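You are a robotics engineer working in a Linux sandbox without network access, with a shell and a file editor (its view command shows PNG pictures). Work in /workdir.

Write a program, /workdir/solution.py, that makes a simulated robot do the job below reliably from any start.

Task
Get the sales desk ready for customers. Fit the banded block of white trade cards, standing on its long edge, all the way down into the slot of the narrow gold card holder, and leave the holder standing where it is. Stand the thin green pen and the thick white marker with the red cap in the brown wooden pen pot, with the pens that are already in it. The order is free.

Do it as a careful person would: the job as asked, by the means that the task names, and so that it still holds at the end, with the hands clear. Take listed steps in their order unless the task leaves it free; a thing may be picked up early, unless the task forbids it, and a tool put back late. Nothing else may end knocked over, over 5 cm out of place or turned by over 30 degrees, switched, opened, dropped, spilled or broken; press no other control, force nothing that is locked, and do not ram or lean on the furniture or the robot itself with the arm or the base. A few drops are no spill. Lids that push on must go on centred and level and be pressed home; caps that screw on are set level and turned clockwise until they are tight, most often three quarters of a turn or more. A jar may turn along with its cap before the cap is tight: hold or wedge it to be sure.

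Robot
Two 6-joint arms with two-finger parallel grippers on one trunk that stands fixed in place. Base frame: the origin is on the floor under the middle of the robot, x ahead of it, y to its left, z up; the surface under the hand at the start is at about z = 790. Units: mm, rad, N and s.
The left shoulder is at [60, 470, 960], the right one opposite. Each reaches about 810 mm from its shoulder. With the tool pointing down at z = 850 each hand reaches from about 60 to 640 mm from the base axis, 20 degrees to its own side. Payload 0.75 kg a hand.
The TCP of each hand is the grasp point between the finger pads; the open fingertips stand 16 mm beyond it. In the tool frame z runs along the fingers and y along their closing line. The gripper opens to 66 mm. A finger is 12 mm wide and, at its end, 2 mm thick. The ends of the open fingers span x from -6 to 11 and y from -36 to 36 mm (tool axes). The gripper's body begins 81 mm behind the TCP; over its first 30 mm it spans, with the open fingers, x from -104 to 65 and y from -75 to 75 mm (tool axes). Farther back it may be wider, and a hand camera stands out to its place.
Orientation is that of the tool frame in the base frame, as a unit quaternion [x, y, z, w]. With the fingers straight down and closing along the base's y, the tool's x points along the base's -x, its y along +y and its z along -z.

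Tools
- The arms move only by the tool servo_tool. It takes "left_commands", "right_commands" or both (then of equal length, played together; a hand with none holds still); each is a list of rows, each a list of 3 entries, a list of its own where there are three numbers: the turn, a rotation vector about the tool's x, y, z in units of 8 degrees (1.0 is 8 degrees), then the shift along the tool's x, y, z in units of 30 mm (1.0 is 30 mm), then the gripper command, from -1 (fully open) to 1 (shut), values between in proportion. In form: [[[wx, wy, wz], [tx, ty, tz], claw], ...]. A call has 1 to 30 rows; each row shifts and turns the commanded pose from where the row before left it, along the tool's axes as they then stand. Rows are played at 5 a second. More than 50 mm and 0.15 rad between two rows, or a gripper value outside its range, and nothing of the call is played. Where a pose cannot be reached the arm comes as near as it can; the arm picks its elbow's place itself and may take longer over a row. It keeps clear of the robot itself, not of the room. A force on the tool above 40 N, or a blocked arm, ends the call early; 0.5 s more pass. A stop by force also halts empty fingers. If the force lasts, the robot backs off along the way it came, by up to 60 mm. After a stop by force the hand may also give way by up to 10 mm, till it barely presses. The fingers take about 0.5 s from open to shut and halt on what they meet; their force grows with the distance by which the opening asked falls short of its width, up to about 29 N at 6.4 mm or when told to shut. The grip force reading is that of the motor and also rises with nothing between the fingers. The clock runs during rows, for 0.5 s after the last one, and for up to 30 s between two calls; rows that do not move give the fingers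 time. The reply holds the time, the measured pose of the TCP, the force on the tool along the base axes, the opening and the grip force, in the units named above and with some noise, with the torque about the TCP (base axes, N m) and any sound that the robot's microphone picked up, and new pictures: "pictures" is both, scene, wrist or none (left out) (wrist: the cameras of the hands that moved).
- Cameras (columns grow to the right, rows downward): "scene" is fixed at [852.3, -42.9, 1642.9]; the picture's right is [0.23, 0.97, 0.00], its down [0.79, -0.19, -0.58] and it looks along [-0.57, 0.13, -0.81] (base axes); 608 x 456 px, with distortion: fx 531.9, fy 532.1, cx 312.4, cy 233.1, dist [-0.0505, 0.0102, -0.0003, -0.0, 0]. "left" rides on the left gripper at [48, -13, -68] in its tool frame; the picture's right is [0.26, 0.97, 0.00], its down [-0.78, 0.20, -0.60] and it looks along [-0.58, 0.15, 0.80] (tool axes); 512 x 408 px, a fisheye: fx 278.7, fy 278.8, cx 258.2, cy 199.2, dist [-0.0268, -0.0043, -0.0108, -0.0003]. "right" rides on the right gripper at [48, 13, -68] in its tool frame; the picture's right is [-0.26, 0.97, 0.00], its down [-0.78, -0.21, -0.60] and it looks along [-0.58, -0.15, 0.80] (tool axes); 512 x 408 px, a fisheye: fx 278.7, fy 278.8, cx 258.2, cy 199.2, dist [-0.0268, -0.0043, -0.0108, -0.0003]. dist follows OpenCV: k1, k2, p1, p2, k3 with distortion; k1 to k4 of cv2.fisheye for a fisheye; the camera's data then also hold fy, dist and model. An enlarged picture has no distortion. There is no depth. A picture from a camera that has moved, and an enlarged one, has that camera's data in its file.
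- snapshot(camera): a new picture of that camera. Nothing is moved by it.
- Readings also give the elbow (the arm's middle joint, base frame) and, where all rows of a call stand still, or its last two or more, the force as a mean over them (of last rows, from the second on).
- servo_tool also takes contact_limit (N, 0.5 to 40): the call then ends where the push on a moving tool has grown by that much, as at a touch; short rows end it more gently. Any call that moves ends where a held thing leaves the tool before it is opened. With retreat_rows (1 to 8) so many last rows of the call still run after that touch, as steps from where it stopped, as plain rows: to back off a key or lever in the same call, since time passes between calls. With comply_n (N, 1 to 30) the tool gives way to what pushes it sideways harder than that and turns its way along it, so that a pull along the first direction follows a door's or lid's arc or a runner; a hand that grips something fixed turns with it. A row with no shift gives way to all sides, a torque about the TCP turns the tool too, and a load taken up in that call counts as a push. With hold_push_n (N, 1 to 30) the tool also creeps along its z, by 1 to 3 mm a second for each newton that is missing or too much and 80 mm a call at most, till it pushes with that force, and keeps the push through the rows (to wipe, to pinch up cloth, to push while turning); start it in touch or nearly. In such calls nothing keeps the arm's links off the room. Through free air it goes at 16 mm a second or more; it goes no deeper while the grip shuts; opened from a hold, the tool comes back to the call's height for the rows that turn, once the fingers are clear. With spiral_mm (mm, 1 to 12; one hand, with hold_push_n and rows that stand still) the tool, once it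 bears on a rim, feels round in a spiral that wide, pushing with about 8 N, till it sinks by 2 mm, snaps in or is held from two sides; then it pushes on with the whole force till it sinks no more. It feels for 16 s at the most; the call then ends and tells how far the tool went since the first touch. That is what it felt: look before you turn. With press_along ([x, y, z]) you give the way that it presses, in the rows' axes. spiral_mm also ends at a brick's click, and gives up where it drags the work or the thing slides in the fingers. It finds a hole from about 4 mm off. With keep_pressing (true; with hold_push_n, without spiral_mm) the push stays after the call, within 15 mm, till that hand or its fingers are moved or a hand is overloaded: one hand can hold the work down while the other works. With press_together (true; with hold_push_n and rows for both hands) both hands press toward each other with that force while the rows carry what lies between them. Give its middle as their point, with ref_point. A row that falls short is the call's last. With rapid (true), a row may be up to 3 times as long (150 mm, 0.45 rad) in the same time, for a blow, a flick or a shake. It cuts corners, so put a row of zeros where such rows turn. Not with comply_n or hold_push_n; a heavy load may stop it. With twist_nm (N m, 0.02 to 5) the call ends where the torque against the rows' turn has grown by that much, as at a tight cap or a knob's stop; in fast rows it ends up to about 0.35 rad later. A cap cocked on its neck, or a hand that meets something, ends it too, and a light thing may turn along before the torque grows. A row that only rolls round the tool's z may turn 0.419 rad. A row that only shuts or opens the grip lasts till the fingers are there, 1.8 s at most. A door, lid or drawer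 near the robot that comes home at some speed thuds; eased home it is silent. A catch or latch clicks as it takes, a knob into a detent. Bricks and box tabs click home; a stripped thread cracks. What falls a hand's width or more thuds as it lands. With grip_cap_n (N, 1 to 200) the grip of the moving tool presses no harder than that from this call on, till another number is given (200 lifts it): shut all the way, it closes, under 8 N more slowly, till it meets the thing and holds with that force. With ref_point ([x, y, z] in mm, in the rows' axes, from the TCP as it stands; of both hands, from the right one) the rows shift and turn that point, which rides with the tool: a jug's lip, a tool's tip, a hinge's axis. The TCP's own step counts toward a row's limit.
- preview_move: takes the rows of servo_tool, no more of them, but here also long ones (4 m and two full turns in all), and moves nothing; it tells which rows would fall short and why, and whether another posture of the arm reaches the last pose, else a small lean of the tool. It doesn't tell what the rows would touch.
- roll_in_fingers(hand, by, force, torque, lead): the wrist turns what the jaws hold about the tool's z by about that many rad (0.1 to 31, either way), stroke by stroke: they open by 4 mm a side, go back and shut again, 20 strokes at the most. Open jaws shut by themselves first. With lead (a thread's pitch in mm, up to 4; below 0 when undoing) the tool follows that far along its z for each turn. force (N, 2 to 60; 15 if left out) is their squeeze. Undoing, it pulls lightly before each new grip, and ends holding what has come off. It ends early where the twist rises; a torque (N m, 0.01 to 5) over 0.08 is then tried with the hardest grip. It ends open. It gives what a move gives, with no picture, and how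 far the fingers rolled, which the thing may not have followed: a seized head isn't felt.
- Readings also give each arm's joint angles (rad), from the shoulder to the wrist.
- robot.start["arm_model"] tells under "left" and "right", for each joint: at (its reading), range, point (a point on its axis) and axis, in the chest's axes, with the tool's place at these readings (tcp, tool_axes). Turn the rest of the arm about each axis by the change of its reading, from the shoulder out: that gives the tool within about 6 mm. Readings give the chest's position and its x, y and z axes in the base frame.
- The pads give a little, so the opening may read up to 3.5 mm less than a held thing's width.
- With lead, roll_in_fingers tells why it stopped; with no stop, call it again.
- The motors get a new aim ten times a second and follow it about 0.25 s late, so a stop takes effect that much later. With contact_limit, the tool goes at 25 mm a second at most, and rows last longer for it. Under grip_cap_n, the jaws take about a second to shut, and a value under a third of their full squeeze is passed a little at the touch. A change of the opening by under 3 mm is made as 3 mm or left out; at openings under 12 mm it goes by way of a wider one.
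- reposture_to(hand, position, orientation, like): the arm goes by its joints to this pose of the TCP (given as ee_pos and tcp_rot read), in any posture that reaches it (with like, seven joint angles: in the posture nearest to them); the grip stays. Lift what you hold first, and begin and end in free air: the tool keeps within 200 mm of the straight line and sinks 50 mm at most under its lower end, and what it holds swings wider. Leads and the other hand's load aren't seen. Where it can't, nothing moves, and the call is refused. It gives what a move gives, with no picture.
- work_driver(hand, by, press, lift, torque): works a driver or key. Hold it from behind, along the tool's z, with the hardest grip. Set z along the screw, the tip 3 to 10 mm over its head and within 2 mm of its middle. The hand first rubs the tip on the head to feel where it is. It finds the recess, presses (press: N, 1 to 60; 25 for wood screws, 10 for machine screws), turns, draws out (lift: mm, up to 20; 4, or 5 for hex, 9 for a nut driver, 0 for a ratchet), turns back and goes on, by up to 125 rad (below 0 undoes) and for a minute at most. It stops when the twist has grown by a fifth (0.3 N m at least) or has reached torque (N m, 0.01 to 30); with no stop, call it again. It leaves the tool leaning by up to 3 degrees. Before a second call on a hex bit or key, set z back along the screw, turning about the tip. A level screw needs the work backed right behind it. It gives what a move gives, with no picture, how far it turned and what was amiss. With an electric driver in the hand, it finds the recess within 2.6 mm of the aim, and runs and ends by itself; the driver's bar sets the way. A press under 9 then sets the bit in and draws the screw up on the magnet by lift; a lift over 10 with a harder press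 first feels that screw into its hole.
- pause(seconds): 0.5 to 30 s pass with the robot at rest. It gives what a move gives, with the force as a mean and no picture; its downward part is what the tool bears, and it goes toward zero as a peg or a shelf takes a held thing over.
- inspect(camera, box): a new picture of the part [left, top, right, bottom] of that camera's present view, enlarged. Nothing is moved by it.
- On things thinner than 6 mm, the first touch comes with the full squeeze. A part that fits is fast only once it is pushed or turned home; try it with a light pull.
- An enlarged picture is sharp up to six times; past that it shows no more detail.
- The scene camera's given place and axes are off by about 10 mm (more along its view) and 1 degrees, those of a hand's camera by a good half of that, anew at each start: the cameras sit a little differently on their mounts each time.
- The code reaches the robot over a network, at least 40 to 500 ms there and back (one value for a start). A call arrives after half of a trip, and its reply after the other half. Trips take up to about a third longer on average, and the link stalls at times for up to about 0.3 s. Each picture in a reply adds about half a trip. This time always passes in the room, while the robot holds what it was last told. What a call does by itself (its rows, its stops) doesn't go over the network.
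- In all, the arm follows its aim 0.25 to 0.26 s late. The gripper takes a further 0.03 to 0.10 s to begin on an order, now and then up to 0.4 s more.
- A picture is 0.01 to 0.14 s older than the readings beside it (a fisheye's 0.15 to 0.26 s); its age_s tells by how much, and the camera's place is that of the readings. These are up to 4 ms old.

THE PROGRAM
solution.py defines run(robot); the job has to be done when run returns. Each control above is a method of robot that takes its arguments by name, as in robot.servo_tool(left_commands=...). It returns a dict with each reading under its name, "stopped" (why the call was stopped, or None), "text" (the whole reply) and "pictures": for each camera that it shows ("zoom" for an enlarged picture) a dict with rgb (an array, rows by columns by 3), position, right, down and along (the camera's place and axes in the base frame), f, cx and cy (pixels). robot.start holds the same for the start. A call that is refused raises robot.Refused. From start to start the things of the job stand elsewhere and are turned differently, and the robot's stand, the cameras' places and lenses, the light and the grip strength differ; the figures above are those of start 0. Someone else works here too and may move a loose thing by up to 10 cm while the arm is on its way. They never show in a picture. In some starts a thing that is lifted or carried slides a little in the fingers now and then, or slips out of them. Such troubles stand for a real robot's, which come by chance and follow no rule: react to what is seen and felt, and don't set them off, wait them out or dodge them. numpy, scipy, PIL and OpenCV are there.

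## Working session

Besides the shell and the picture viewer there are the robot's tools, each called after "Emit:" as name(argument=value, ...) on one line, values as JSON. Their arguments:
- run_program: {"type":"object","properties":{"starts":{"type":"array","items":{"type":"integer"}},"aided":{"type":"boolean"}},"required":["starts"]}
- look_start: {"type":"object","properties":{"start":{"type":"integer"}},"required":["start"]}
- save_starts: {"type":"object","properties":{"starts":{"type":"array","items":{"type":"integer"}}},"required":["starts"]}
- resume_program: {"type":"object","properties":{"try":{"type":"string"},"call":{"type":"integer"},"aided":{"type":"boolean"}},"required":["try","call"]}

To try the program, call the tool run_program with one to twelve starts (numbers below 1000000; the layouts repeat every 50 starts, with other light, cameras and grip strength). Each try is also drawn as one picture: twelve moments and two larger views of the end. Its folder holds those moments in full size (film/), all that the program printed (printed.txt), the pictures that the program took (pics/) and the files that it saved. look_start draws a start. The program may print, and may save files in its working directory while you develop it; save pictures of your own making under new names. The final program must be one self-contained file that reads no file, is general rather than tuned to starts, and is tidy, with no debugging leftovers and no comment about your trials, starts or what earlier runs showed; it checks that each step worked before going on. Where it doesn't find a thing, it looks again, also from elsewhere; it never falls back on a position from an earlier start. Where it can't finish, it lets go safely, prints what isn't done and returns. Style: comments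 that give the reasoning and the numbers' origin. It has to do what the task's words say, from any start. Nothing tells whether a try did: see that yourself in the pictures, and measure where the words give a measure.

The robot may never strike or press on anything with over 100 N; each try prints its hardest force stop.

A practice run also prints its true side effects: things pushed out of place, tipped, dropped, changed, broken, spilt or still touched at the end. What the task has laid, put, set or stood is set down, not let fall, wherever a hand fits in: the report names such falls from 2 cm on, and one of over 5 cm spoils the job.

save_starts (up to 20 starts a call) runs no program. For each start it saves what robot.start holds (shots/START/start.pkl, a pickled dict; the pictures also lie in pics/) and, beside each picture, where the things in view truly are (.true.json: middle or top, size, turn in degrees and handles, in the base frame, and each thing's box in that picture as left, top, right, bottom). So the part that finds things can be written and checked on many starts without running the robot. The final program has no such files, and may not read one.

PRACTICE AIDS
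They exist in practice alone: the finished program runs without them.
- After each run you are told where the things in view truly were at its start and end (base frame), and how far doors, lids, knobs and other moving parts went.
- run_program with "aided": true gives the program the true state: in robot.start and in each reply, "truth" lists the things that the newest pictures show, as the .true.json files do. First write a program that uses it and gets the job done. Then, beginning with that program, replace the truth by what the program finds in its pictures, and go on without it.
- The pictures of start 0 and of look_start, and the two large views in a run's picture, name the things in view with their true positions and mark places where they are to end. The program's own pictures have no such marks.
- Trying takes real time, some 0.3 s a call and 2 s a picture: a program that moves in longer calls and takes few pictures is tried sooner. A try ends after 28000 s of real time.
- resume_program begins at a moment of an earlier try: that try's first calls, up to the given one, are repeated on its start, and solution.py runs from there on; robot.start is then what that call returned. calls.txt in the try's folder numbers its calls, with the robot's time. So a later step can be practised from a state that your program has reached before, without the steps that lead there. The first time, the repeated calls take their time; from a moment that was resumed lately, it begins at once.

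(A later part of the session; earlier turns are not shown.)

View /workdir/dev/m.png

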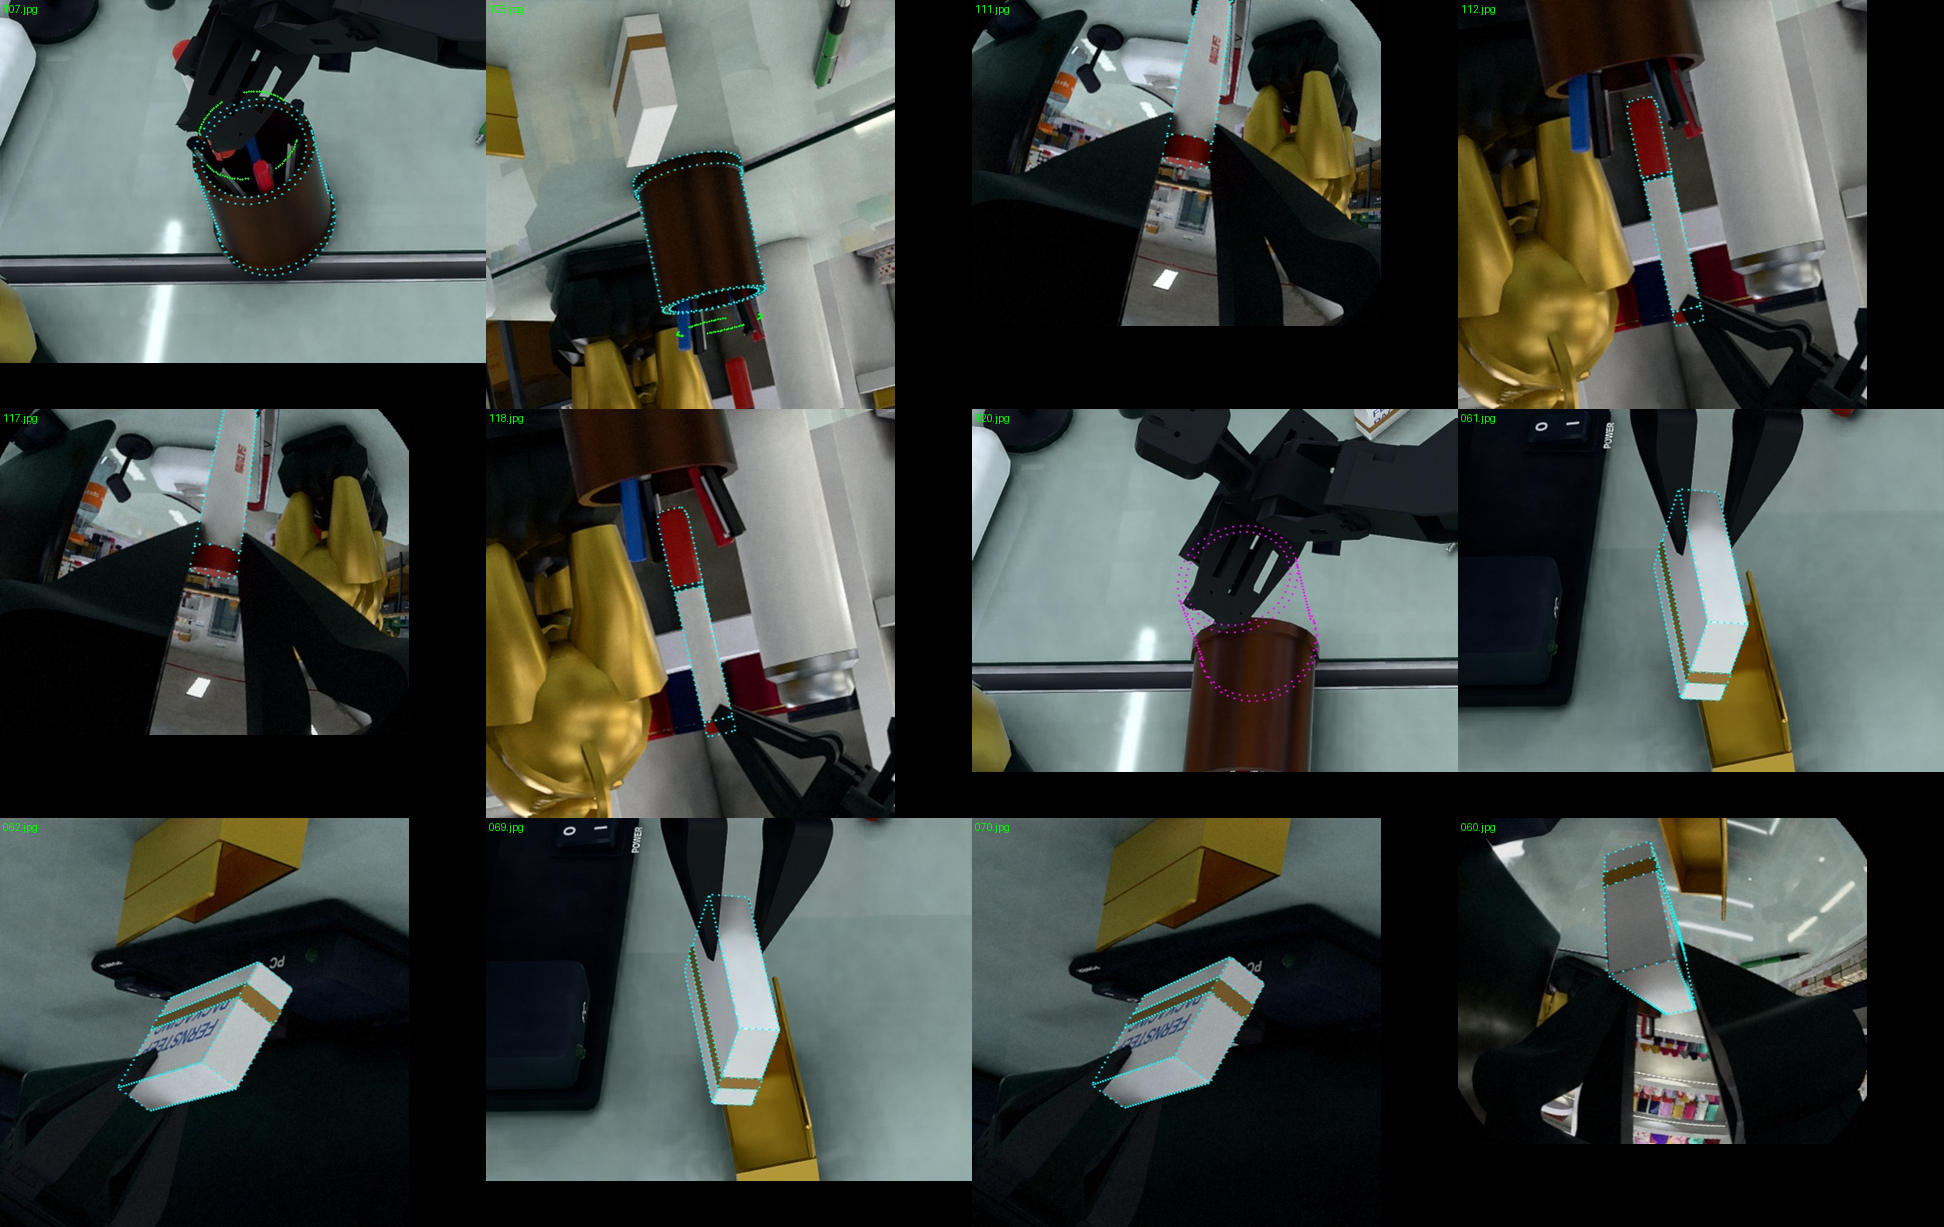

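```bash
cd /workdir; ls; ls src dev runs; wc -l src/*.py
```

```text
dev
pics
runs
shots
solution.py
src
start0
dev:
D0.pkl
D8.pkl
__pycache__
base0.py
build.sh
ed.py
fake.py
fit0.py
m.png
m0.png
m1.png
m2.png
mf.py
mont.py
o1
o2
plot.py
rp.py
sol.py
sol009.py
src_006
src_008
src_009
t1.py
t10.py
t11.py
t12.py
t13.py
t14.py
t15.py
t2.py
t20.py
t21.py
t22.py
t23.py
t24.py
t25.py
t26.py
t27.py
t28.py
t29.py
t3.py
t30.py
t4.py
t5.py
t6.py
t7.py
t8.py
t9.py
ti.py
ti2.py
tq.py
tr.py
tr2.py
truth.py

runs:
003_start0
004_start12
004_start14
004_start3
004_start9
005_start0
005_start22
006_start0
006_start3
007_start0
007_start1
007_start2
007_start3
007_start4
007_start5
008_start0
008_start1
008_start11
008_start2
008_start21
008_start26
008_start3
008_start4
008_start5
008_start6
008_start7
008_start9
009_start11
009_start2
009_start21
009_start26
009_start5
009_start9

src:
10_geometry.py
20_shapes.py
30_vision.py
40_survey.py
50_rig.py
60_planner.py
70_scout.py
80_job.py
dev_tail.py
x_ident.py
   210 src/10_geometry.py
   150 src/20_shapes.py
   241 src/30_vision.py
   102 src/40_survey.py
   228 src/50_rig.py
   332 src/60_planner.py
   264 src/70_scout.py
   384 src/80_job.py
   100 src/dev_tail.py
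    29 src/x_ident.py
  2040 total
```

```bash
cd /workdir; cat src/10_geometry.py src/20_shapes.py
```

```text
"""Get the sales desk ready: cards into their holder, pen and marker into the pen pot.

The things are found by colour templates and then measured by fitting their edges. All measurements
go into one least-squares survey, which also yields the errors of the joint readings and of the camera
mounts, so that hands and things are known in one frame to a millimetre or two. Each thing is then
picked, measured again in the fingers, set down and checked. What one grasp can't bring to its place is
first put down where a better grasp, of either hand, can take it.

Units are mm and rad. A pose is a 4 x 4 matrix, in the base frame unless its name says otherwise.
"""
import itertools
from collections import namedtuple
from contextlib import suppress
from functools import cache

import cv2
import numpy as np
from scipy.linalg import block_diag
from scipy.ndimage import binary_fill_holes
from scipy.spatial import ConvexHull

DEG = np.pi / 180
DESK = 790.0  # height of the desk top, from the robot's description
SIDES = ("left", "right")
OTHER = {"left": "right", "right": "left"}


class Setback(Exception):
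    """A step didn't work. The thing it concerns is looked for again and the step is planned anew."""


# ---------------------------------------------------------------------------------------------------
# Poses. Most helpers also take stacks of them.
# ---------------------------------------------------------------------------------------------------

def shift(x=0.0, y=0.0, z=0.0):
    pose = np.zeros((*np.broadcast(x, y, z).shape, 4, 4)) + np.eye(4)
    pose[..., 0, 3], pose[..., 1, 3], pose[..., 2, 3] = x, y, z
    return pose


def turn(axis, angle):
    """The pose that turns about the x, y or z axis."""
    i, j = {"x": (1, 2), "y": (2, 0), "z": (0, 1)}[axis]
    pose = np.zeros((*np.shape(angle), 4, 4)) + np.eye(4)
    pose[..., i, i] = pose[..., j, j] = np.cos(angle)
    pose[..., j, i] = np.sin(angle)
    pose[..., i, j] = -pose[..., j, i]
    return pose


def twist(vector):
    """The pose made of a rotation vector and a shift."""
    pose = shift(*vector[3:])
    pose[:3, :3] = cv2.Rodrigues(np.asarray(vector[:3], float))[0]
    return pose


def untwist(pose):
    return np.r_[cv2.Rodrigues(np.ascontiguousarray(pose[:3, :3]))[0].ravel(), pose[:3, 3]]


def adjoint(pose):
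    """Maps a small twist in the pose's own frame to the same motion in the base frame."""
    x, y, z = pose[:3, 3]
    result = np.zeros((6, 6))
    result[:3, :3] = result[3:, 3:] = pose[:3, :3]
    result[3:, :3] = np.array([[0, -z, y], [z, 0, -x], [-y, x, 0]]) @ pose[:3, :3]
    return result


def inverse(pose):
    result = pose.copy()
    result[..., :3, :3] = np.swapaxes(pose[..., :3, :3], -1, -2)
    result[..., :3, 3] = -(result[..., :3, :3] @ pose[..., :3, 3:])[..., 0]
    return result


def apply(pose, points):
    points = np.asarray(points)
    origin = pose[..., :3, 3] if points.ndim == 1 else pose[..., None, :3, 3]
    return points @ np.swapaxes(pose[..., :3, :3], -1, -2) + origin


def planar(x, y, yaw):
    return shift(x, y) @ turn("z", yaw)


def apart(a, b):
    """Distance and angle between two poses."""
    step = untwist(inverse(a) @ b)
    return np.linalg.norm(step[3:]), np.linalg.norm(step[:3])


def line(a, b, step):
    """Poses from a (left out) to b, at most `step` mm and a matching angle apart."""
    whole = untwist(inverse(a) @ b)
    count = int(max(np.linalg.norm(whole[3:]), 250 * np.linalg.norm(whole[:3])) / step) + 1
    return np.array([a @ twist(whole * (k + 1) / count) for k in range(count)])


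def unit(vectors):
    return vectors / (np.linalg.norm(vectors, axis=-1, keepdims=True) + 1e-12)


def wrap(angle):
    return (angle + np.pi) % (2 * np.pi) - np.pi


def ramp(value, zero, one):
    return np.clip((value - zero) / (one - zero), 0, 1)


def from_quaternion(quaternion, position):
    v, w = np.array(quaternion[:3], float), quaternion[3]
    return twist(np.r_[unit(v) * 2 * np.arctan2(np.linalg.norm(v), w), position])


def to_quaternion(pose):
    vector = untwist(pose)[:3]
    half = np.linalg.norm(vector) / 2
    return [*(unit(vector) * np.sin(half)).tolist(), float(np.cos(half))]


def grid(*axes):
    return np.stack(np.meshgrid(*axes, indexing="ij"), -1).reshape(-1, len(axes)).astype(float)


def around(half_width, step):
    count = int(half_width / step + 1e-9)
    return np.arange(-count, count + 1) * step


def circle(step):
    return np.arange(0, 360, step) * DEG


class Chain:
    """Kinematics of one arm: base turn, shoulder, elbow, then a roll-pitch-roll wrist."""

    REAL = [0, 1, 3, 4, 5, 6]  # the third of the seven readings is a joint that doesn't move

    def __init__(self, side, start):
        model = start["arm_model"][side]
        points = np.array(model["point"])
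        self.sign = np.sign(model["axis"][0][2])  # the arms are mirror images
        self.shoulder = points[1] + start["chest position"]
        upper = points[3] - points[1]
        self.upper = np.linalg.norm(upper)
        self.bend = np.arctan2(np.hypot(*upper[:2]), upper[2]) - model["at"][1]
        self.fore = np.linalg.norm(points[5] - points[3])
        self.hand = np.linalg.norm(model["tcp"] - points[5])
        self.low, self.high = np.array(model["range"])[self.REAL].T

    def frames(self, joints):
        """Poses of the six joints and of the tool."""
        q = np.moveaxis(joints, -1, 0)
        base = shift(*self.shoulder) @ turn("z", self.sign * q[0])
        shoulder = base @ turn("y", q[1] + self.bend)
        elbow = shoulder @ shift(z=self.upper) @ turn("y", q[2] - self.bend)
        fore = elbow @ turn("z", self.sign * q[3])
        wrist = fore @ shift(z=self.fore) @ turn("y", q[4])
        roll = wrist @ turn("z", self.sign * q[5])
        return base, shoulder, elbow, fore, wrist, roll, roll @ shift(z=self.hand)

    def tool(self, joints):
        return self.frames(joints)[-1]

    def screws(self, frames):
        """One column per joint: the twist of the hand for a unit turn of that joint."""
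        return np.array([adjoint(frame)[:, 1] if joint in (1, 2, 4) else adjoint(frame)[:, 2] * self.sign
                         for joint, frame in enumerate(frames[:6])]).T

    def solve(self, poses):
        """The two elbow-up postures for each tool pose, and how awkward each is (inf where it can't be had)."""
        wrist = poses[..., :3, 3] - poses[..., :3, 2] * self.hand - self.shoulder
        reach = np.linalg.norm(wrist, axis=-1)
        heading = np.arctan2(wrist[..., 1], wrist[..., 0])
        slope = np.arctan2(np.hypot(wrist[..., 0], wrist[..., 1]), wrist[..., 2])
        excess = self.upper ** 2 - self.fore ** 2
        upper = slope - np.arccos(np.clip((reach ** 2 + excess) / (2 * self.upper * reach), -1, 1))
        fore = slope + np.arccos(np.clip((reach ** 2 - excess) / (2 * self.fore * reach), -1, 1))
        m = turn("y", -fore) @ turn("z", -heading) @ poses
        postures = np.stack([np.stack([self.sign * heading, upper - self.bend, fore - upper + self.bend,
                                       self.sign * np.arctan2(flip * m[..., 1, 2], flip * m[..., 0, 2]),
                                       flip * np.arccos(np.clip(m[..., 2, 2], -1, 1)),
                                       self.sign * np.arctan2(flip * m[..., 2, 1], -flip * m[..., 2, 0])], -1)
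                             for flip in (1, -1)], -2)
        # A stretched elbow, a straight wrist and a joint near its stop leave no room for corrections.
        spare = (self.upper + self.fore - reach)[..., None]
        room = np.minimum(postures - self.low, self.high - postures).min(-1)
        cost = 3 * ramp(spare, 35, 4) ** 2 + 8 * ramp(spare, 12, 2) ** 2 + 3 * ramp(room, 0.35, 0.05) ** 2
        cost += 5 * ramp(abs(postures[..., 4]), 0.5, 0.15) ** 2 + 0.35 * abs(postures[..., 3])
        return postures, np.where((spare > 2) & (room > 0.03), cost, np.inf)

    def nearest(self, pose, joints):
        postures, _ = self.solve(pose)
        return postures[abs(postures - joints).sum(1).argmin()]

    def loads(self, joints):
        """Rough gravity torque (N m) on each joint, from three lumps of under a kilogram each."""
        frames = self.frames(joints)
        screws, torques = self.screws(frames), np.zeros(6)
        for last, mass, point in ((1, 0.8, [0, 0, 0.7 * self.upper]), (2, 0.9, [0, 0, 0.5 * self.fore]),
                                  (5, 0.9, [-15, 0, 0.45 * self.hand])):
            x, y, _ = apply(frames[last], point)
            torques[:last + 1] -= 9.81e-3 * mass * (screws[5] + screws[0] * y - screws[1] * x)[:last + 1]
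        return torques


# ---------------------------------------------------------------------------------------------------
# Shapes. The sizes were measured on enlarged pictures of the things.
# ---------------------------------------------------------------------------------------------------

PAINTS = ("gold", "band", "white", "red", "green", "brown", "dark", "any", "desk")
PAINT = {name: index for index, name in enumerate(PAINTS)}
MISS = PAINT["desk"]  # a ray that misses a shape is expected to see the desk


def box(x, y, z):
    return grid(x, y, z)


def rod(axis, start, end, radius, end_radius=None, sides=12):
    """Corners of a cylinder or cone along the x or z axis."""
    angles = (np.arange(sides) + 0.5) * 2 * np.pi / sides
    ring = np.c_[np.cos(angles), np.sin(angles)] * 2 / (1 + np.cos(np.pi / sides))
    ends = ((start, radius), (end, end_radius or radius))
    corners = np.vstack([np.c_[ring * r, np.full(sides, at)] for at, r in ends])
    return corners if axis == "z" else corners[:, [2, 0, 1]]


def finger(side, gap, length):
    """Corners of the last `length` mm of a finger, which tapers to a 10 x 1.4 mm tip 16 mm past the TCP."""
    corners = [(x, side * (gap / 2 + y), 16 - d) for d in (0, length)
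               for x in (-2 - 0.32 * d, 8 + 0.21 * d) for y in (0.3 + 0.076 * d, 1.7 + 0.4 * d)]
    return np.array(corners)


class Solid:
    """A union of painted convex parts that can be ray-cast."""

    def __init__(self, parts):
        self.parts, self.paints = parts, np.array([PAINT[paint] for _, paint in parts])
        self.hulls = [ConvexHull(corners) for corners, _ in parts]
        self.planes = [np.unique(hull.equations.round(5), axis=0) for hull in self.hulls]

    def cast(self, eye, points):
        """Rays from `eye` through `points`: depth of the first hit (1 = at the point), its paint and normal."""
        ways = points - eye
        depth, paint = np.full(len(ways), np.inf), np.full(len(ways), MISS)
        normal = np.zeros_like(ways)
        for planes, part_paint in zip(self.planes, self.paints):
            closing = ways @ planes[:, :3].T
            closing[closing == 0] = 1e-12
            crossing = -(planes[:, :3] @ eye + planes[:, 3]) / closing
            entries = np.where(closing < 0, crossing, -np.inf)
            entry = entries.max(1)
            hit = (entry > 0) & (entry < np.where(closing > 0, crossing, np.inf).min(1)) & (entry < depth)
            depth[hit], paint[hit] = entry[hit], part_paint
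            normal[hit] = planes[entries[hit].argmax(1), :3]
        return depth, paint, normal


class Shape(Solid):
    """A solid that can be looked for: it has colour templates and sample points on its edges."""

    def __init__(self, parts, key, halo, spacing=3.0, round_about=None):
        super().__init__(parts)
        self.key, self.round_about = PAINT[key], round_about  # the axis (0 to 2) that a round thing turns about
        self.corners = np.vstack([corners for corners, _ in parts])
        self.low, self.high = self.corners.min(0), self.corners.max(0)
        self.middle = (self.low + self.high) / 2
        self.radius = np.linalg.norm(self.corners - self.middle, axis=1).max()
        edges = [edge for hull in self.hulls for edge in self._edge_samples(hull, spacing)]
        self.edge_points, self.edge_ways, self.edge_faces = (np.array(column) for column in zip(*edges))

        # Template rays aim at points spread through each part and a halo around it.
        random = np.random.default_rng(0)
        spans = [(corners.min(0) - halo, corners.max(0) + halo) for corners, _ in parts]
        shares = np.array([np.prod(np.sort(high - low)[1:]) ** 0.7 for low, high in spans])
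        counts = (shares / shares.sum() * 520).astype(int)
        self.targets = np.vstack([random.uniform(*span, (count, 3)) for span, count in zip(spans, counts)])
        self.target_paints = np.repeat(self.paints, counts)
        self.templates = {}

    @staticmethod
    def _edge_samples(hull, spacing):
        samples = []
        for face, neighbours in enumerate(hull.neighbors):
            for corner, other in enumerate(neighbours):
                normals = hull.equations[[face, other], :3]
                if face < other and normals[0] @ normals[1] < 0.999:
                    a, b = hull.points[np.delete(hull.simplices[face], corner)]
                    count = max(1, int(np.linalg.norm(b - a) / spacing))
                    samples += [(a + (b - a) * (k + 0.5) / count, unit(b - a), normals) for k in range(count)]
        return samples

    def template(self, eye):
        """Points, colour-map layers and weights that score how well a picture shows the shape from `eye`."""
        distance = np.linalg.norm(eye - self.middle)
        key = (*np.round((eye - self.middle) / distance * 9).astype(int), round(np.log(distance) * 5))
        if key not in self.templates:
            depth, paint, _ = self.cast(eye, self.targets)
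            hit = paint != MISS
            points = eye + (self.targets - eye) * np.where(hit, depth, 1)[:, None]
            counts = np.bincount(paint, minlength=len(PAINTS))
            counts[[MISS, PAINT["any"]]] = 0
            # Each paint counts by the root of its area, so that a narrow band or cap still has a say.
            weights = np.where(counts > 0, np.maximum(counts, 4) ** -0.5, 0)[paint]
            weights /= max(weights.sum(), 1e-9)
            weights[~hit] = 1 / max((~hit).sum(), 1)
            self.templates[key] = points, np.where(hit, paint, self.target_paints + len(PAINTS)), weights
        return self.templates[key]

    def edges(self, eye):
        """Edge samples that show from `eye`: points, directions, sideways steps, paints on either side."""
        sight = self.edge_points - eye
        facing = np.einsum("nkj,nj->nk", self.edge_faces, sight)
        sharp = (self.edge_faces[:, 0] * self.edge_faces[:, 1]).sum(1) < 0.6
        keep = (facing.prod(1) < 0) | (sharp & (facing.min(1) < 0))
        points, ways, sight = self.edge_points[keep], self.edge_ways[keep], sight[keep]
        distance = np.linalg.norm(sight, axis=1)
        across = unit(np.cross(ways, sight))
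        (depth_a, paint_a, normal_a), (depth_b, paint_b, normal_b) = (
            self.cast(eye, points + across * step) for step in (-0.4, 0.4))
        uncovered = (self.cast(eye, points)[0] - 1) * distance > -0.2
        step = abs(np.minimum(depth_a, 9) - np.minimum(depth_b, 9)) * distance > 5
        real = (paint_a != paint_b) | step | ((normal_a * normal_b).sum(1) < 0.6)
        keep = uncovered & real & (np.minimum(paint_a, paint_b) < PAINT["any"])
        return points[keep], ways[keep], across[keep], np.c_[paint_a, paint_b][keep]


# The holder is an open box with a taller plate on its +y wall. Origin: the middle of its underside.
HOLDER_FLOOR, HOLDER_RIM, HOLDER_TOP = 3.0, 30.0, 54.5
HOLDER_PARTS = [box((-52.5, 52.5), (-20, -17.8), (0, HOLDER_RIM)), box((-52.5, 52.5), (17.8, 20), (0, HOLDER_RIM)),
                box((-52.5, -50.3), (-20, 20), (0, HOLDER_RIM)), box((50.3, 52.5), (-20, 20), (0, HOLDER_RIM)),
                box((-52, 52), (17.4, 20), (HOLDER_RIM, HOLDER_TOP)), box((-52.5, 52.5), (-20, 20), (0, HOLDER_FLOOR))]
# The pot's origin is the middle of its underside, too.
POT_FLOOR, POT_RIM, POT_INSIDE, POT_OUTSIDE = 6.0, 115.0, 40.0, 48.0
# The cards and the two pens have their origin in their middle and their length along x.
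SHAPES = {
    "holder": Shape([(part, "gold") for part in HOLDER_PARTS], "gold", 6),
    "pot": Shape([(rod("z", 0, POT_RIM, 45.7, sides=24), "brown"), (rod("z", 0, 10, POT_OUTSIDE, sides=24), "brown"),
                  (rod("z", POT_RIM - 1, POT_RIM + 0.05, POT_INSIDE, sides=24), "any")], "brown", 7, 5, 2),
    "cards": Shape([(box((-45, 45), (-10, 10), (-27, 27)), "white"),
                    (box((-45.3, 45.3), (-10.3, 10.3), (-15.5, -7.5)), "band")], "white", 6),
    "pen": Shape([(rod("x", -71, -62, 1.8), "any"), (rod("x", -62, -59, 3.5, 5), "green"),
                  (rod("x", -59, 19.5, 5), "green"), (rod("x", 19.5, 53, 4.7), "dark"),
                  (rod("x", 53, 71, 3.7, 0.5), "any")], "green", 5, 3, 0),
    "marker": Shape([(rod("x", -67.5, -59, 8.5), "red"), (rod("x", -59, 19.5, 8.5), "white"),
                     (rod("x", 19.5, 22, 8.7), "any"), (rod("x", 22, 63, 9), "red"),
                     (rod("x", 63, 67.5, 9, 7), "red")], "red", 6, 3, 0),
}
# The monitor's origin is under its middle; its screen faces -x.
MONITOR = Shape([(box((-18, 18), (-275, 275), (65, 410)), "dark"), (box((-80, 80), (-110, 110), (0, 35)), "dark")],
                "dark", 30, 20)
FINGERS = Shape([(finger(side, 66, 40), "dark") for side in (-1, 1)], "dark", 4, 1.0)
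```

```bash
cd /workdir; cat src/30_vision.py src/40_survey.py
```

```text
# ---------------------------------------------------------------------------------------------------
# Pictures
# ---------------------------------------------------------------------------------------------------

# A shape's pose in a camera, with the share and the number of its edge samples that agree with it.
Fit = namedtuple("Fit", "pose bias information share count")


def sample(image, pixels):
    pixels = pixels.astype(np.float32)
    return cv2.remap(image, pixels[..., 0], pixels[..., 1], cv2.INTER_LINEAR, borderMode=cv2.BORDER_REPLICATE)


class View:
    """One picture with its lens and with the stances that the arms had when it was taken."""

    def __init__(self, source, picture, stances):
        self.source, self.lens, self.stances, self.rgb = source, picture, stances, picture["rgb"]
        self.size = np.array(self.rgb.shape[1::-1])
        self.colours = self.layers = self.contrast = None

    def pixels(self, points):
        """Project points given in the camera's frame, by OpenCV's lens models."""
        lens, model = self.lens, self.lens.get("model")
        x, y, z = np.moveaxis(points, -1, 0)
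        if model == "fisheye":
            radius = np.hypot(x, y) + 1e-9
            angle = np.minimum(np.arctan2(radius, z), 1.45)
            scale = angle * np.polyval([*lens["dist"][::-1], 1], angle ** 2) / radius
        else:
            scale = 1 / np.maximum(z, 1e-3)
            if model == "radial":
                square = np.minimum((x * x + y * y) * scale ** 2, 1.5)
                scale = scale * np.polyval([lens["dist"][4], lens["dist"][1], lens["dist"][0], 1], square)
        return np.stack([lens["f"] * x * scale + lens["cx"], lens.get("fy", lens["f"]) * y * scale + lens["cy"]], -1)

    def shows(self, pixels, border=0):
        return ((pixels >= border) & (pixels <= self.size - 1 - border)).all(-1)

    def desk_colour(self, camera, known):
        """The desk's colour in this picture. With `known` from this camera, only similar pixels count."""
        spots = grid(np.arange(300, 700, 5), np.arange(-450, 350, 5), [DESK])
        pixels = self.pixels(apply(inverse(camera), spots))
        pixels = pixels[self.shows(pixels)].astype(int)
        values = self.rgb[pixels[:, 1], pixels[:, 0]].astype(float)
        values = values[(values.min(1) > 80) & (values.min(1) > 0.72 * values.max(1))]
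        if known is not None:
            ratio = np.log(values / known)
            values = values[(abs(ratio[:, 0] - ratio[:, 1]) < 0.04) & (abs(ratio[:, 1] - ratio[:, 2]) < 0.05)]
        if len(values) >= 30:
            return np.median(values, axis=0)
        return known if known is not None else np.array([175.0, 190.0, 185.0])  # pale grey-green glass

    def classify(self, desk):
        """Rate each pixel for each paint. Colours are taken relative to the desk, which cancels the light."""
        rgb, desk = self.rgb.astype(np.float32), desk.astype(np.float32)
        logs = np.log((cv2.GaussianBlur(rgb, (0, 0), 0.7) + 10) / (desk + 10))
        light, warm, yellow = logs.max(2), logs[..., 0] - logs[..., 1], logs[..., 1] - logs[..., 2]
        bright, grey = ramp(light, -0.65, -0.45), ramp(abs(yellow), 0.16, 0.10)
        # White paper is 7 to 10 % redder than the greenish desk, less so where the picture burns out.
        lit = np.minimum(desk * 1.25, 255) + 10
        redder = float(np.clip(np.log(lit[1] / lit[0]), 0.04, 0.09))
        paper = ramp(warm, 0.3 * redder, 0.7 * redder)
        ochre = ramp(warm, 0.0, 0.08) * ramp(warm, 1.15, 0.95)
        maps = {
            "gold": ochre * ramp(yellow, 0.25, 0.5) * ramp(light, -1.7, -1.3),
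            "band": ochre * ramp(warm, 0.1, 0.2) * ramp(yellow, 0.1, 0.3) * ramp(light, -1.3, -0.9),
            "white": bright * ramp(yellow, 0.16, 0.10) * paper * ramp(warm, 0.28, 0.2),
            "red": ramp(warm, 0.45, 0.8) * ramp(yellow / np.maximum(warm, 0.1), 0.5, 0.3) * ramp(light, -1.6, -1.2),
            "green": ramp(warm, -0.12, -0.3) * ramp(yellow, 0.05, 0.2),
            "brown": ramp(warm, 0.14, 0.28) * ramp(yellow, -0.05, 0.05) * ramp(light, -0.3, -0.55)
            * ramp(yellow, 1.0, 0.75),
            "dark": ramp(light, -0.75, -1.1) * ramp(abs(warm - 0.05), 0.4, 0.25) * ramp(abs(yellow), 0.4, 0.25),
            "any": np.zeros_like(light),
            "desk": bright * grey * (1 - paper) * ramp(warm, -0.14, -0.08),
        }
        # The pot's flanks are so dark that they have hardly any colour.
        maps["brown"] = np.maximum(maps["brown"], 0.55 * ramp(light, -0.6, -0.9) * ramp(warm, -0.2, -0.1)
                                   * ramp(yellow, -0.35, -0.25))
        self.colours = np.stack([(100 * maps[name]).astype(np.uint8) for name in PAINTS])  # in per cent
        # The cards' print is blue. From afar it blurs into a grey gap in the white, and the band into a
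        # dark line with only a trace of its colour.
        square = np.ones((7, 7), np.uint8)
        blue = ramp(yellow, -0.15, -0.35) * ramp(warm, 0.05, -0.1)
        maps["white"] = np.maximum(cv2.morphologyEx(maps["white"], cv2.MORPH_CLOSE, square), 0.7 * blue)
        streak = ramp(cv2.morphologyEx(light, cv2.MORPH_BLACKHAT, square), 0.1, 0.25) * ramp(warm + yellow, 0.06, 0.12)
        maps["band"] = np.maximum(maps["band"], cv2.dilate(streak * bright, square[:3, :3]))
        # Inside a template the right paint counts for it and bare desk against it. Anything else may be
        # in front of the thing and counts little. In the halo, the thing's paint counts against it.
        inside = [(100 * maps[name] - (1 - maps[name]) * (15 + 85 * maps["desk"])).astype(np.int8) for name in PAINTS]
        self.layers = np.pad([*inside, *-self.colours.astype(np.int8)], ((0, 0), (1, 1), (1, 1)))
        red, green, blue = np.moveaxis(rgb * (180 / desk), 2, 0)
        self.contrast = np.dstack([(red + green + blue) / 3, 2 * (red - green), green - blue])

    def paint(self, index, pixels):
        return sample(self.colours[index], pixels) / np.float32(100)

    def rate(self, points, layers):
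        """How well the picture suits each of a template's points (in the camera's frame), from -1 to 1."""
        pixels = np.clip(self.pixels(points) + 1.5, 0, self.size + 1).astype(int)
        return self.layers[layers, pixels[..., 1], pixels[..., 0]] / np.float32(100)

    def match(self, shape, plane, rest, spots, yaw, template=None):
        """Template scores (1 = perfect) of a shape at `spots` of a plane, whose pose in the camera is given."""
        pose = plane @ planar(*spots.mean(0), yaw) @ rest
        points, layers, weights = template or shape.template(inverse(pose)[:3, 3])
        moves = (spots - spots.mean(0)) @ plane[:3, :2].T
        return self.rate(apply(pose, points).astype(np.float32) + moves[:, None].astype(np.float32), layers) @ weights

    def search(self, shape, plane, rest, spots, yaws, step, count, template=None):
        """The best few distinct (score, x, y, yaw) of a shape on a plane, polished to about a millimetre."""
        distance = np.linalg.norm(apply(plane, [*spots.mean(0), 0]))
        tiles = np.floor(spots / max(15, 0.09 * distance))
        found = []
        for tile in np.unique(tiles, axis=0):
            group = spots[(tiles == tile).all(1)]
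            for yaw in yaws:
                scores = self.match(shape, plane, rest, group, yaw, template)
                found.append((scores.max(), *group[scores.argmax()], yaw))
        seeds = []
        for seed in sorted(found, reverse=True)[:150]:
            if len(seeds) < count and all(np.hypot(seed[1] - s[1], seed[2] - s[2]) > 25
                                          or abs(wrap(seed[3] - s[3])) > 40 * DEG for s in seeds):
                seeds.append(seed)
        polished = []
        for best in seeds:
            for scale in (1, 0.6, 0.35, 0.2):
                group = grid(around(2, 1), around(2, 1)) * step * scale * 0.6 + best[1:3]
                tries = []
                for yaw in best[3] + (around(2, 1) * 4 * DEG * scale if len(yaws) > 1 else np.zeros(1)):
                    scores = self.match(shape, plane, rest, group, yaw, template)
                    tries.append((scores.max(), *group[scores.argmax()], yaw))
                best = max(tries)
            polished.append(best)
        return sorted(polished, reverse=True)

    def likely(self, shape, plane, rest, spots):
        """Those spots near which the picture has some of the shape's main colour."""
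        middles = apply(plane, np.c_[spots, np.zeros(len(spots))] + apply(rest, shape.middle) * [0, 0, 1])
        pixels = self.pixels(middles)
        away = cv2.distanceTransform(1 - cv2.erode((self.colours[shape.key] > 60).astype(np.uint8),
                                                   np.ones((2, 2), np.uint8)), cv2.DIST_L2, 3)
        near = np.clip(pixels, 0, self.size - 1)
        gap = away[near[:, 1].astype(int), near[:, 0].astype(int)] + np.linalg.norm(pixels - near, axis=1)
        return spots[gap * np.linalg.norm(middles, axis=1) / self.lens["f"] < 0.42 * shape.radius]

    def find_edges(self, shape, pose, window, hidden):
        """Look for each model edge within `window` mm: by paint while that is wide, by contrast at the end."""
        points, ways, across, paints = shape.edges(inverse(pose)[:3, 3])
        seen = apply(pose, points)
        pixels = self.pixels(seen)
        keep = self.shows(pixels, 4) & (seen[:, 2] > 30)
        if hidden is not None:
            keep &= ~hidden(seen)
        if keep.sum() < 12:
            return None
        points, ways, across, paints, seen, pixels = (a[keep] for a in (points, ways, across, paints, seen, pixels))
        along = unit(self.pixels(apply(pose, points + 0.2 * ways)) - pixels)
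        sideways = self.pixels(apply(pose, points + 0.2 * across)) - pixels
        normal = along[:, ::-1] * [1, -1]
        scale = (sideways * normal).sum(1) / 0.2  # pixels per mm
        normal, scale = normal * np.sign(scale)[:, None], np.maximum(abs(scale), 0.05)
        pitch = np.maximum(window * scale, 2.0) / 12
        offsets = np.arange(-12, 13) * pitch[:, None]
        line = pixels[:, None] + offsets[..., None] * normal[:, None]

        def paint_at(side, distance):
            spots = line + (2 * side - 1) * distance[:, None, None] * normal[:, None]
            values = np.zeros(offsets.shape, np.float32)
            for paint in np.unique(paints):
                rows = paints == paint
                signs = rows[:, side].astype(np.float32) - (rows[:, 1 - side] & ~rows[:, side])
                values += self.paint(paint, spots) * signs[:, None]
            return values

        near = np.maximum(1.5 * pitch, 2.0)
        before, after = paint_at(0, near), paint_at(1, near)
        own = np.where(paints == MISS, 0, 1)
        backed = np.maximum(before * own[:, :1], after * own[:, 1:])
        outline = paints[:, :1] != paints[:, 1:]
        if window > 1.3:
            strength = (before + after) * (backed > 0.3) * outline
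            enough = 0.5
        else:
            steps = sum(sample(self.contrast, line + (k * along + normal)[:, None])
                        - sample(self.contrast, line + (k * along - normal)[:, None]) for k in (-2, -1, 0, 1, 2))
            # An outline has its paint on one side only, a crease on both: that keeps close edges apart.
            fitting = np.where(outline, ramp(before + after, 0.1, 0.8), ramp(before + after, 1.2, 1.8))
            strength = np.linalg.norm(steps, axis=2) / 5 * (0.05 + 0.95 * fitting)
            strength *= backed.max(1, keepdims=True) > 0.3
            enough = 6
        best = (strength * np.exp(-0.5 * (np.arange(-12, 13) / 12) ** 2)).argmax(1)
        rows = np.arange(len(best))
        top = strength[rows, best]
        # The edge lies in the middle of the hill around the best response.
        hill = np.maximum(strength - 0.7 * top[:, None], 0) * (abs(np.arange(25) - best[:, None]) <= 4)
        offset = (hill * offsets).sum(1) / (hill.sum(1) + 1e-9)
        good = (top > enough) & (best > 0) & (best < 24)
        # Faint creases, and samples with no trace of the thing or of the desk (they lie behind something),
        # aren't held against the fit.
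        due = outline[:, 0] & (paints != PAINT["any"]).all(1)
        due &= np.maximum(backed.max(1), self.paint(MISS, line).min(1)) > 0.3
        return (points[good], (pixels + offset[:, None] * normal)[good], normal[good], scale[good]), (due | good).sum()

    def fit(self, shape, pose, spread, hidden=None, first=5.0):
        """Fit a shape's pose in the camera to its edges, from a guess that is good to `spread` (six sigmas).

        `hidden` tells which points in the camera's frame the robot covers. `first` is the widest window.
        """
        guess, prior = pose, np.diag(np.asarray(spread, float) ** -2)
        windows = [w for w in (14, 10, 7, 5, 3.5, 2.5, 1.7) if w <= first] + [1.2, 1.0, 0.9]
        for window in windows:
            result = self.find_edges(shape, pose, window, hidden)
            if result is None or len(result[0][0]) < 10:
                if window > 1.3 and result is not None:
                    continue
                return None
            (points, pixels, normals, scale), expected = result
            sigma = np.maximum(0.25 * window, 0.5 / scale)
            for _ in range(3):
                seen = apply(pose, points)
                at = self.pixels(seen)
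                misses = ((at - pixels) * normals).sum(1) / scale
                slopes = np.stack([((self.pixels(seen + 0.05 * pose[:3, k]) - at) * normals).sum(1)
                                   for k in range(3)], 1) / (0.05 * scale[:, None])
                jacobian = np.c_[np.cross(points, slopes), slopes]
                # Neighbouring samples err alike: all of them together count as about 40 measurements.
                weights = min(1, 40 / len(points)) / (sigma ** 2 + misses ** 2)
                information = jacobian.T @ (jacobian * weights[:, None])
                pull = jacobian.T @ (weights * misses) + prior @ untwist(inverse(guess) @ pose)
                pose = pose @ twist(-np.linalg.solve(information + prior, pull))
        agreeing = (abs(misses) < np.maximum(0.5, 1.0 / scale)).sum()
        # The survey has its own prior, so the pull of this one is taken out of the result again.
        bias = np.linalg.solve(information + 0.05 * prior, -prior @ untwist(inverse(guess) @ pose))
        if shape.round_about is not None:
            information[shape.round_about] = information[:, shape.round_about] = 0
        return Fit(pose, bias, information, agreeing / expected, agreeing)




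# ---------------------------------------------------------------------------------------------------
# The survey: one least-squares estimate of all that the readings and the camera data get wrong
# ---------------------------------------------------------------------------------------------------

# A pose known up to a small twist (its block of unknowns), in the room or riding on the hand of `side`.
Frame = namedtuple("Frame", "guess block side")
# An arm's joint readings, and the block of unknowns for the play that its joints have in this posture.
Stance = namedtuple("Stance", "joints play")
Sighting = namedtuple("Sighting", "camera thing stances fit weight")


def spread(degrees, millimetres):
    """Six sigmas, for the turns about and the shifts along a frame's axes."""
    return np.r_[np.broadcast_to(degrees, 3) * DEG, np.broadcast_to(millimetres, 3)]


class Survey:
    def __init__(self, chains):
        self.chains, self.sightings = chains, []
        self.values, self.sigmas, self.covariance = np.zeros(0), np.zeros(0), np.zeros((0, 0))
        # Six joints that each err by 1.5 degrees give the 2 to 6 degrees that the hand is said to be off.
        self.offsets = {side: self.block(np.full(6, 1.5 * DEG)) for side in SIDES}
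        # The links also bend under their weight; the light wrist bends more per N m than the shoulder.
        self.sags = {side: self.block(np.array([0.01, 0.05, 0.05, 0.3, 0.3, 0.3]) * DEG) for side in SIDES}

    def block(self, sigmas):
        start = len(self.values)
        self.values, self.sigmas = np.r_[self.values, np.zeros(len(sigmas))], np.r_[self.sigmas, sigmas]
        self.covariance = block_diag(self.covariance, np.diag(np.square(sigmas)))
        return slice(start, len(self.values))

    def frame(self, guess, sigmas, side=None):
        return Frame(guess, self.block(sigmas), side)

    def play(self):
        return self.block(np.array([0.08, 0.08, 0.08, 0.25, 0.2, 0.5]) * DEG)

    def error(self, side, joints, play=None):
        """What has to be added to the joint readings to get the true angles."""
        error = self.values[self.offsets[side]] + self.values[self.sags[side]] * self.chains[side].loads(joints)
        return error if play is None else error + self.values[play]

    def local(self, frame):
        return frame.guess @ twist(self.values[frame.block])

    def locate(self, frame, stances):
        """A frame's pose, and the twist by which each unknown moves it."""
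        pose, slopes = self.local(frame), np.zeros((6, len(self.values)))
        if frame.side:
            chain, (joints, play) = self.chains[frame.side], stances[frame.side]
            frames = chain.frames(joints + self.error(frame.side, joints, play))
            slopes[:, self.offsets[frame.side]] = slopes[:, play] = chain.screws(frames)
            slopes[:, self.sags[frame.side]] = slopes[:, play] * chain.loads(joints)
            pose = frames[-1] @ pose
        slopes[:, frame.block] = adjoint(pose)
        return pose, slopes

    def relate(self, camera, thing, stances):
        """A thing's pose in a camera, and the twist, in the thing's axes, by which each unknown changes it."""
        (eye, eye_slopes), (pose, slopes) = self.locate(camera, stances), self.locate(thing, stances)
        return inverse(eye) @ pose, adjoint(inverse(pose)) @ (slopes - eye_slopes)

    def expect(self, camera, thing, stances):
        """A thing's pose in a camera, with its six sigmas."""
        pose, slopes = self.relate(camera, thing, stances)
        return pose, np.sqrt(np.diag(slopes @ self.covariance @ slopes.T))

    def residual(self, sighting):
        pose, slopes = self.relate(sighting.camera, sighting.thing, sighting.stances)
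        return untwist(inverse(sighting.fit.pose) @ pose) + sighting.fit.bias, slopes

    def sighting(self, camera, thing, stances, fit):
        # The shapes are good to about 0.3 mm and 0.3 degrees, and their size (hence the range) to 0.6 %.
        eye = inverse(fit.pose)[:3, 3]
        noise = np.diag(spread(0.3, 0.3) ** 2)
        noise[3:, 3:] += np.outer(eye, eye) * 0.006 ** 2
        weight = np.linalg.solve(np.eye(6) + fit.information @ noise, fit.information)
        return Sighting(camera, thing, stances, fit, weight)

    def surprise(self, sighting):
        """The squared distance, in sigmas, of a sighting from what the survey expects."""
        miss, slopes = self.residual(sighting)
        doubt = np.eye(6) + sighting.weight @ slopes @ self.covariance @ slopes.T
        return miss @ np.linalg.solve(doubt, sighting.weight @ miss)

    def add(self, sighting):
        """Take a sighting in by Gauss-Newton steps. Those that disagree with the rest then count less."""
        self.sightings.append(sighting)
        for step in range(3):
            rows, weighted, misses = [], [], []
            for each in self.sightings:
                miss, slopes = self.residual(each)
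                trust = 1 if step == 0 and each is sighting else 1 / (1 + (miss @ each.weight @ miss / 25) ** 2)
                rows.append(slopes * self.sigmas)
                weighted.append(trust * each.weight @ rows[-1])
                misses.append(miss)
            weighted = np.vstack(weighted)
            scaled = np.linalg.inv(np.vstack(rows).T @ weighted + np.eye(len(self.values)))
            self.values -= self.sigmas * (scaled @ (weighted.T @ np.concatenate(misses) + self.values / self.sigmas))
        self.covariance = scaled * np.outer(self.sigmas, self.sigmas)
```

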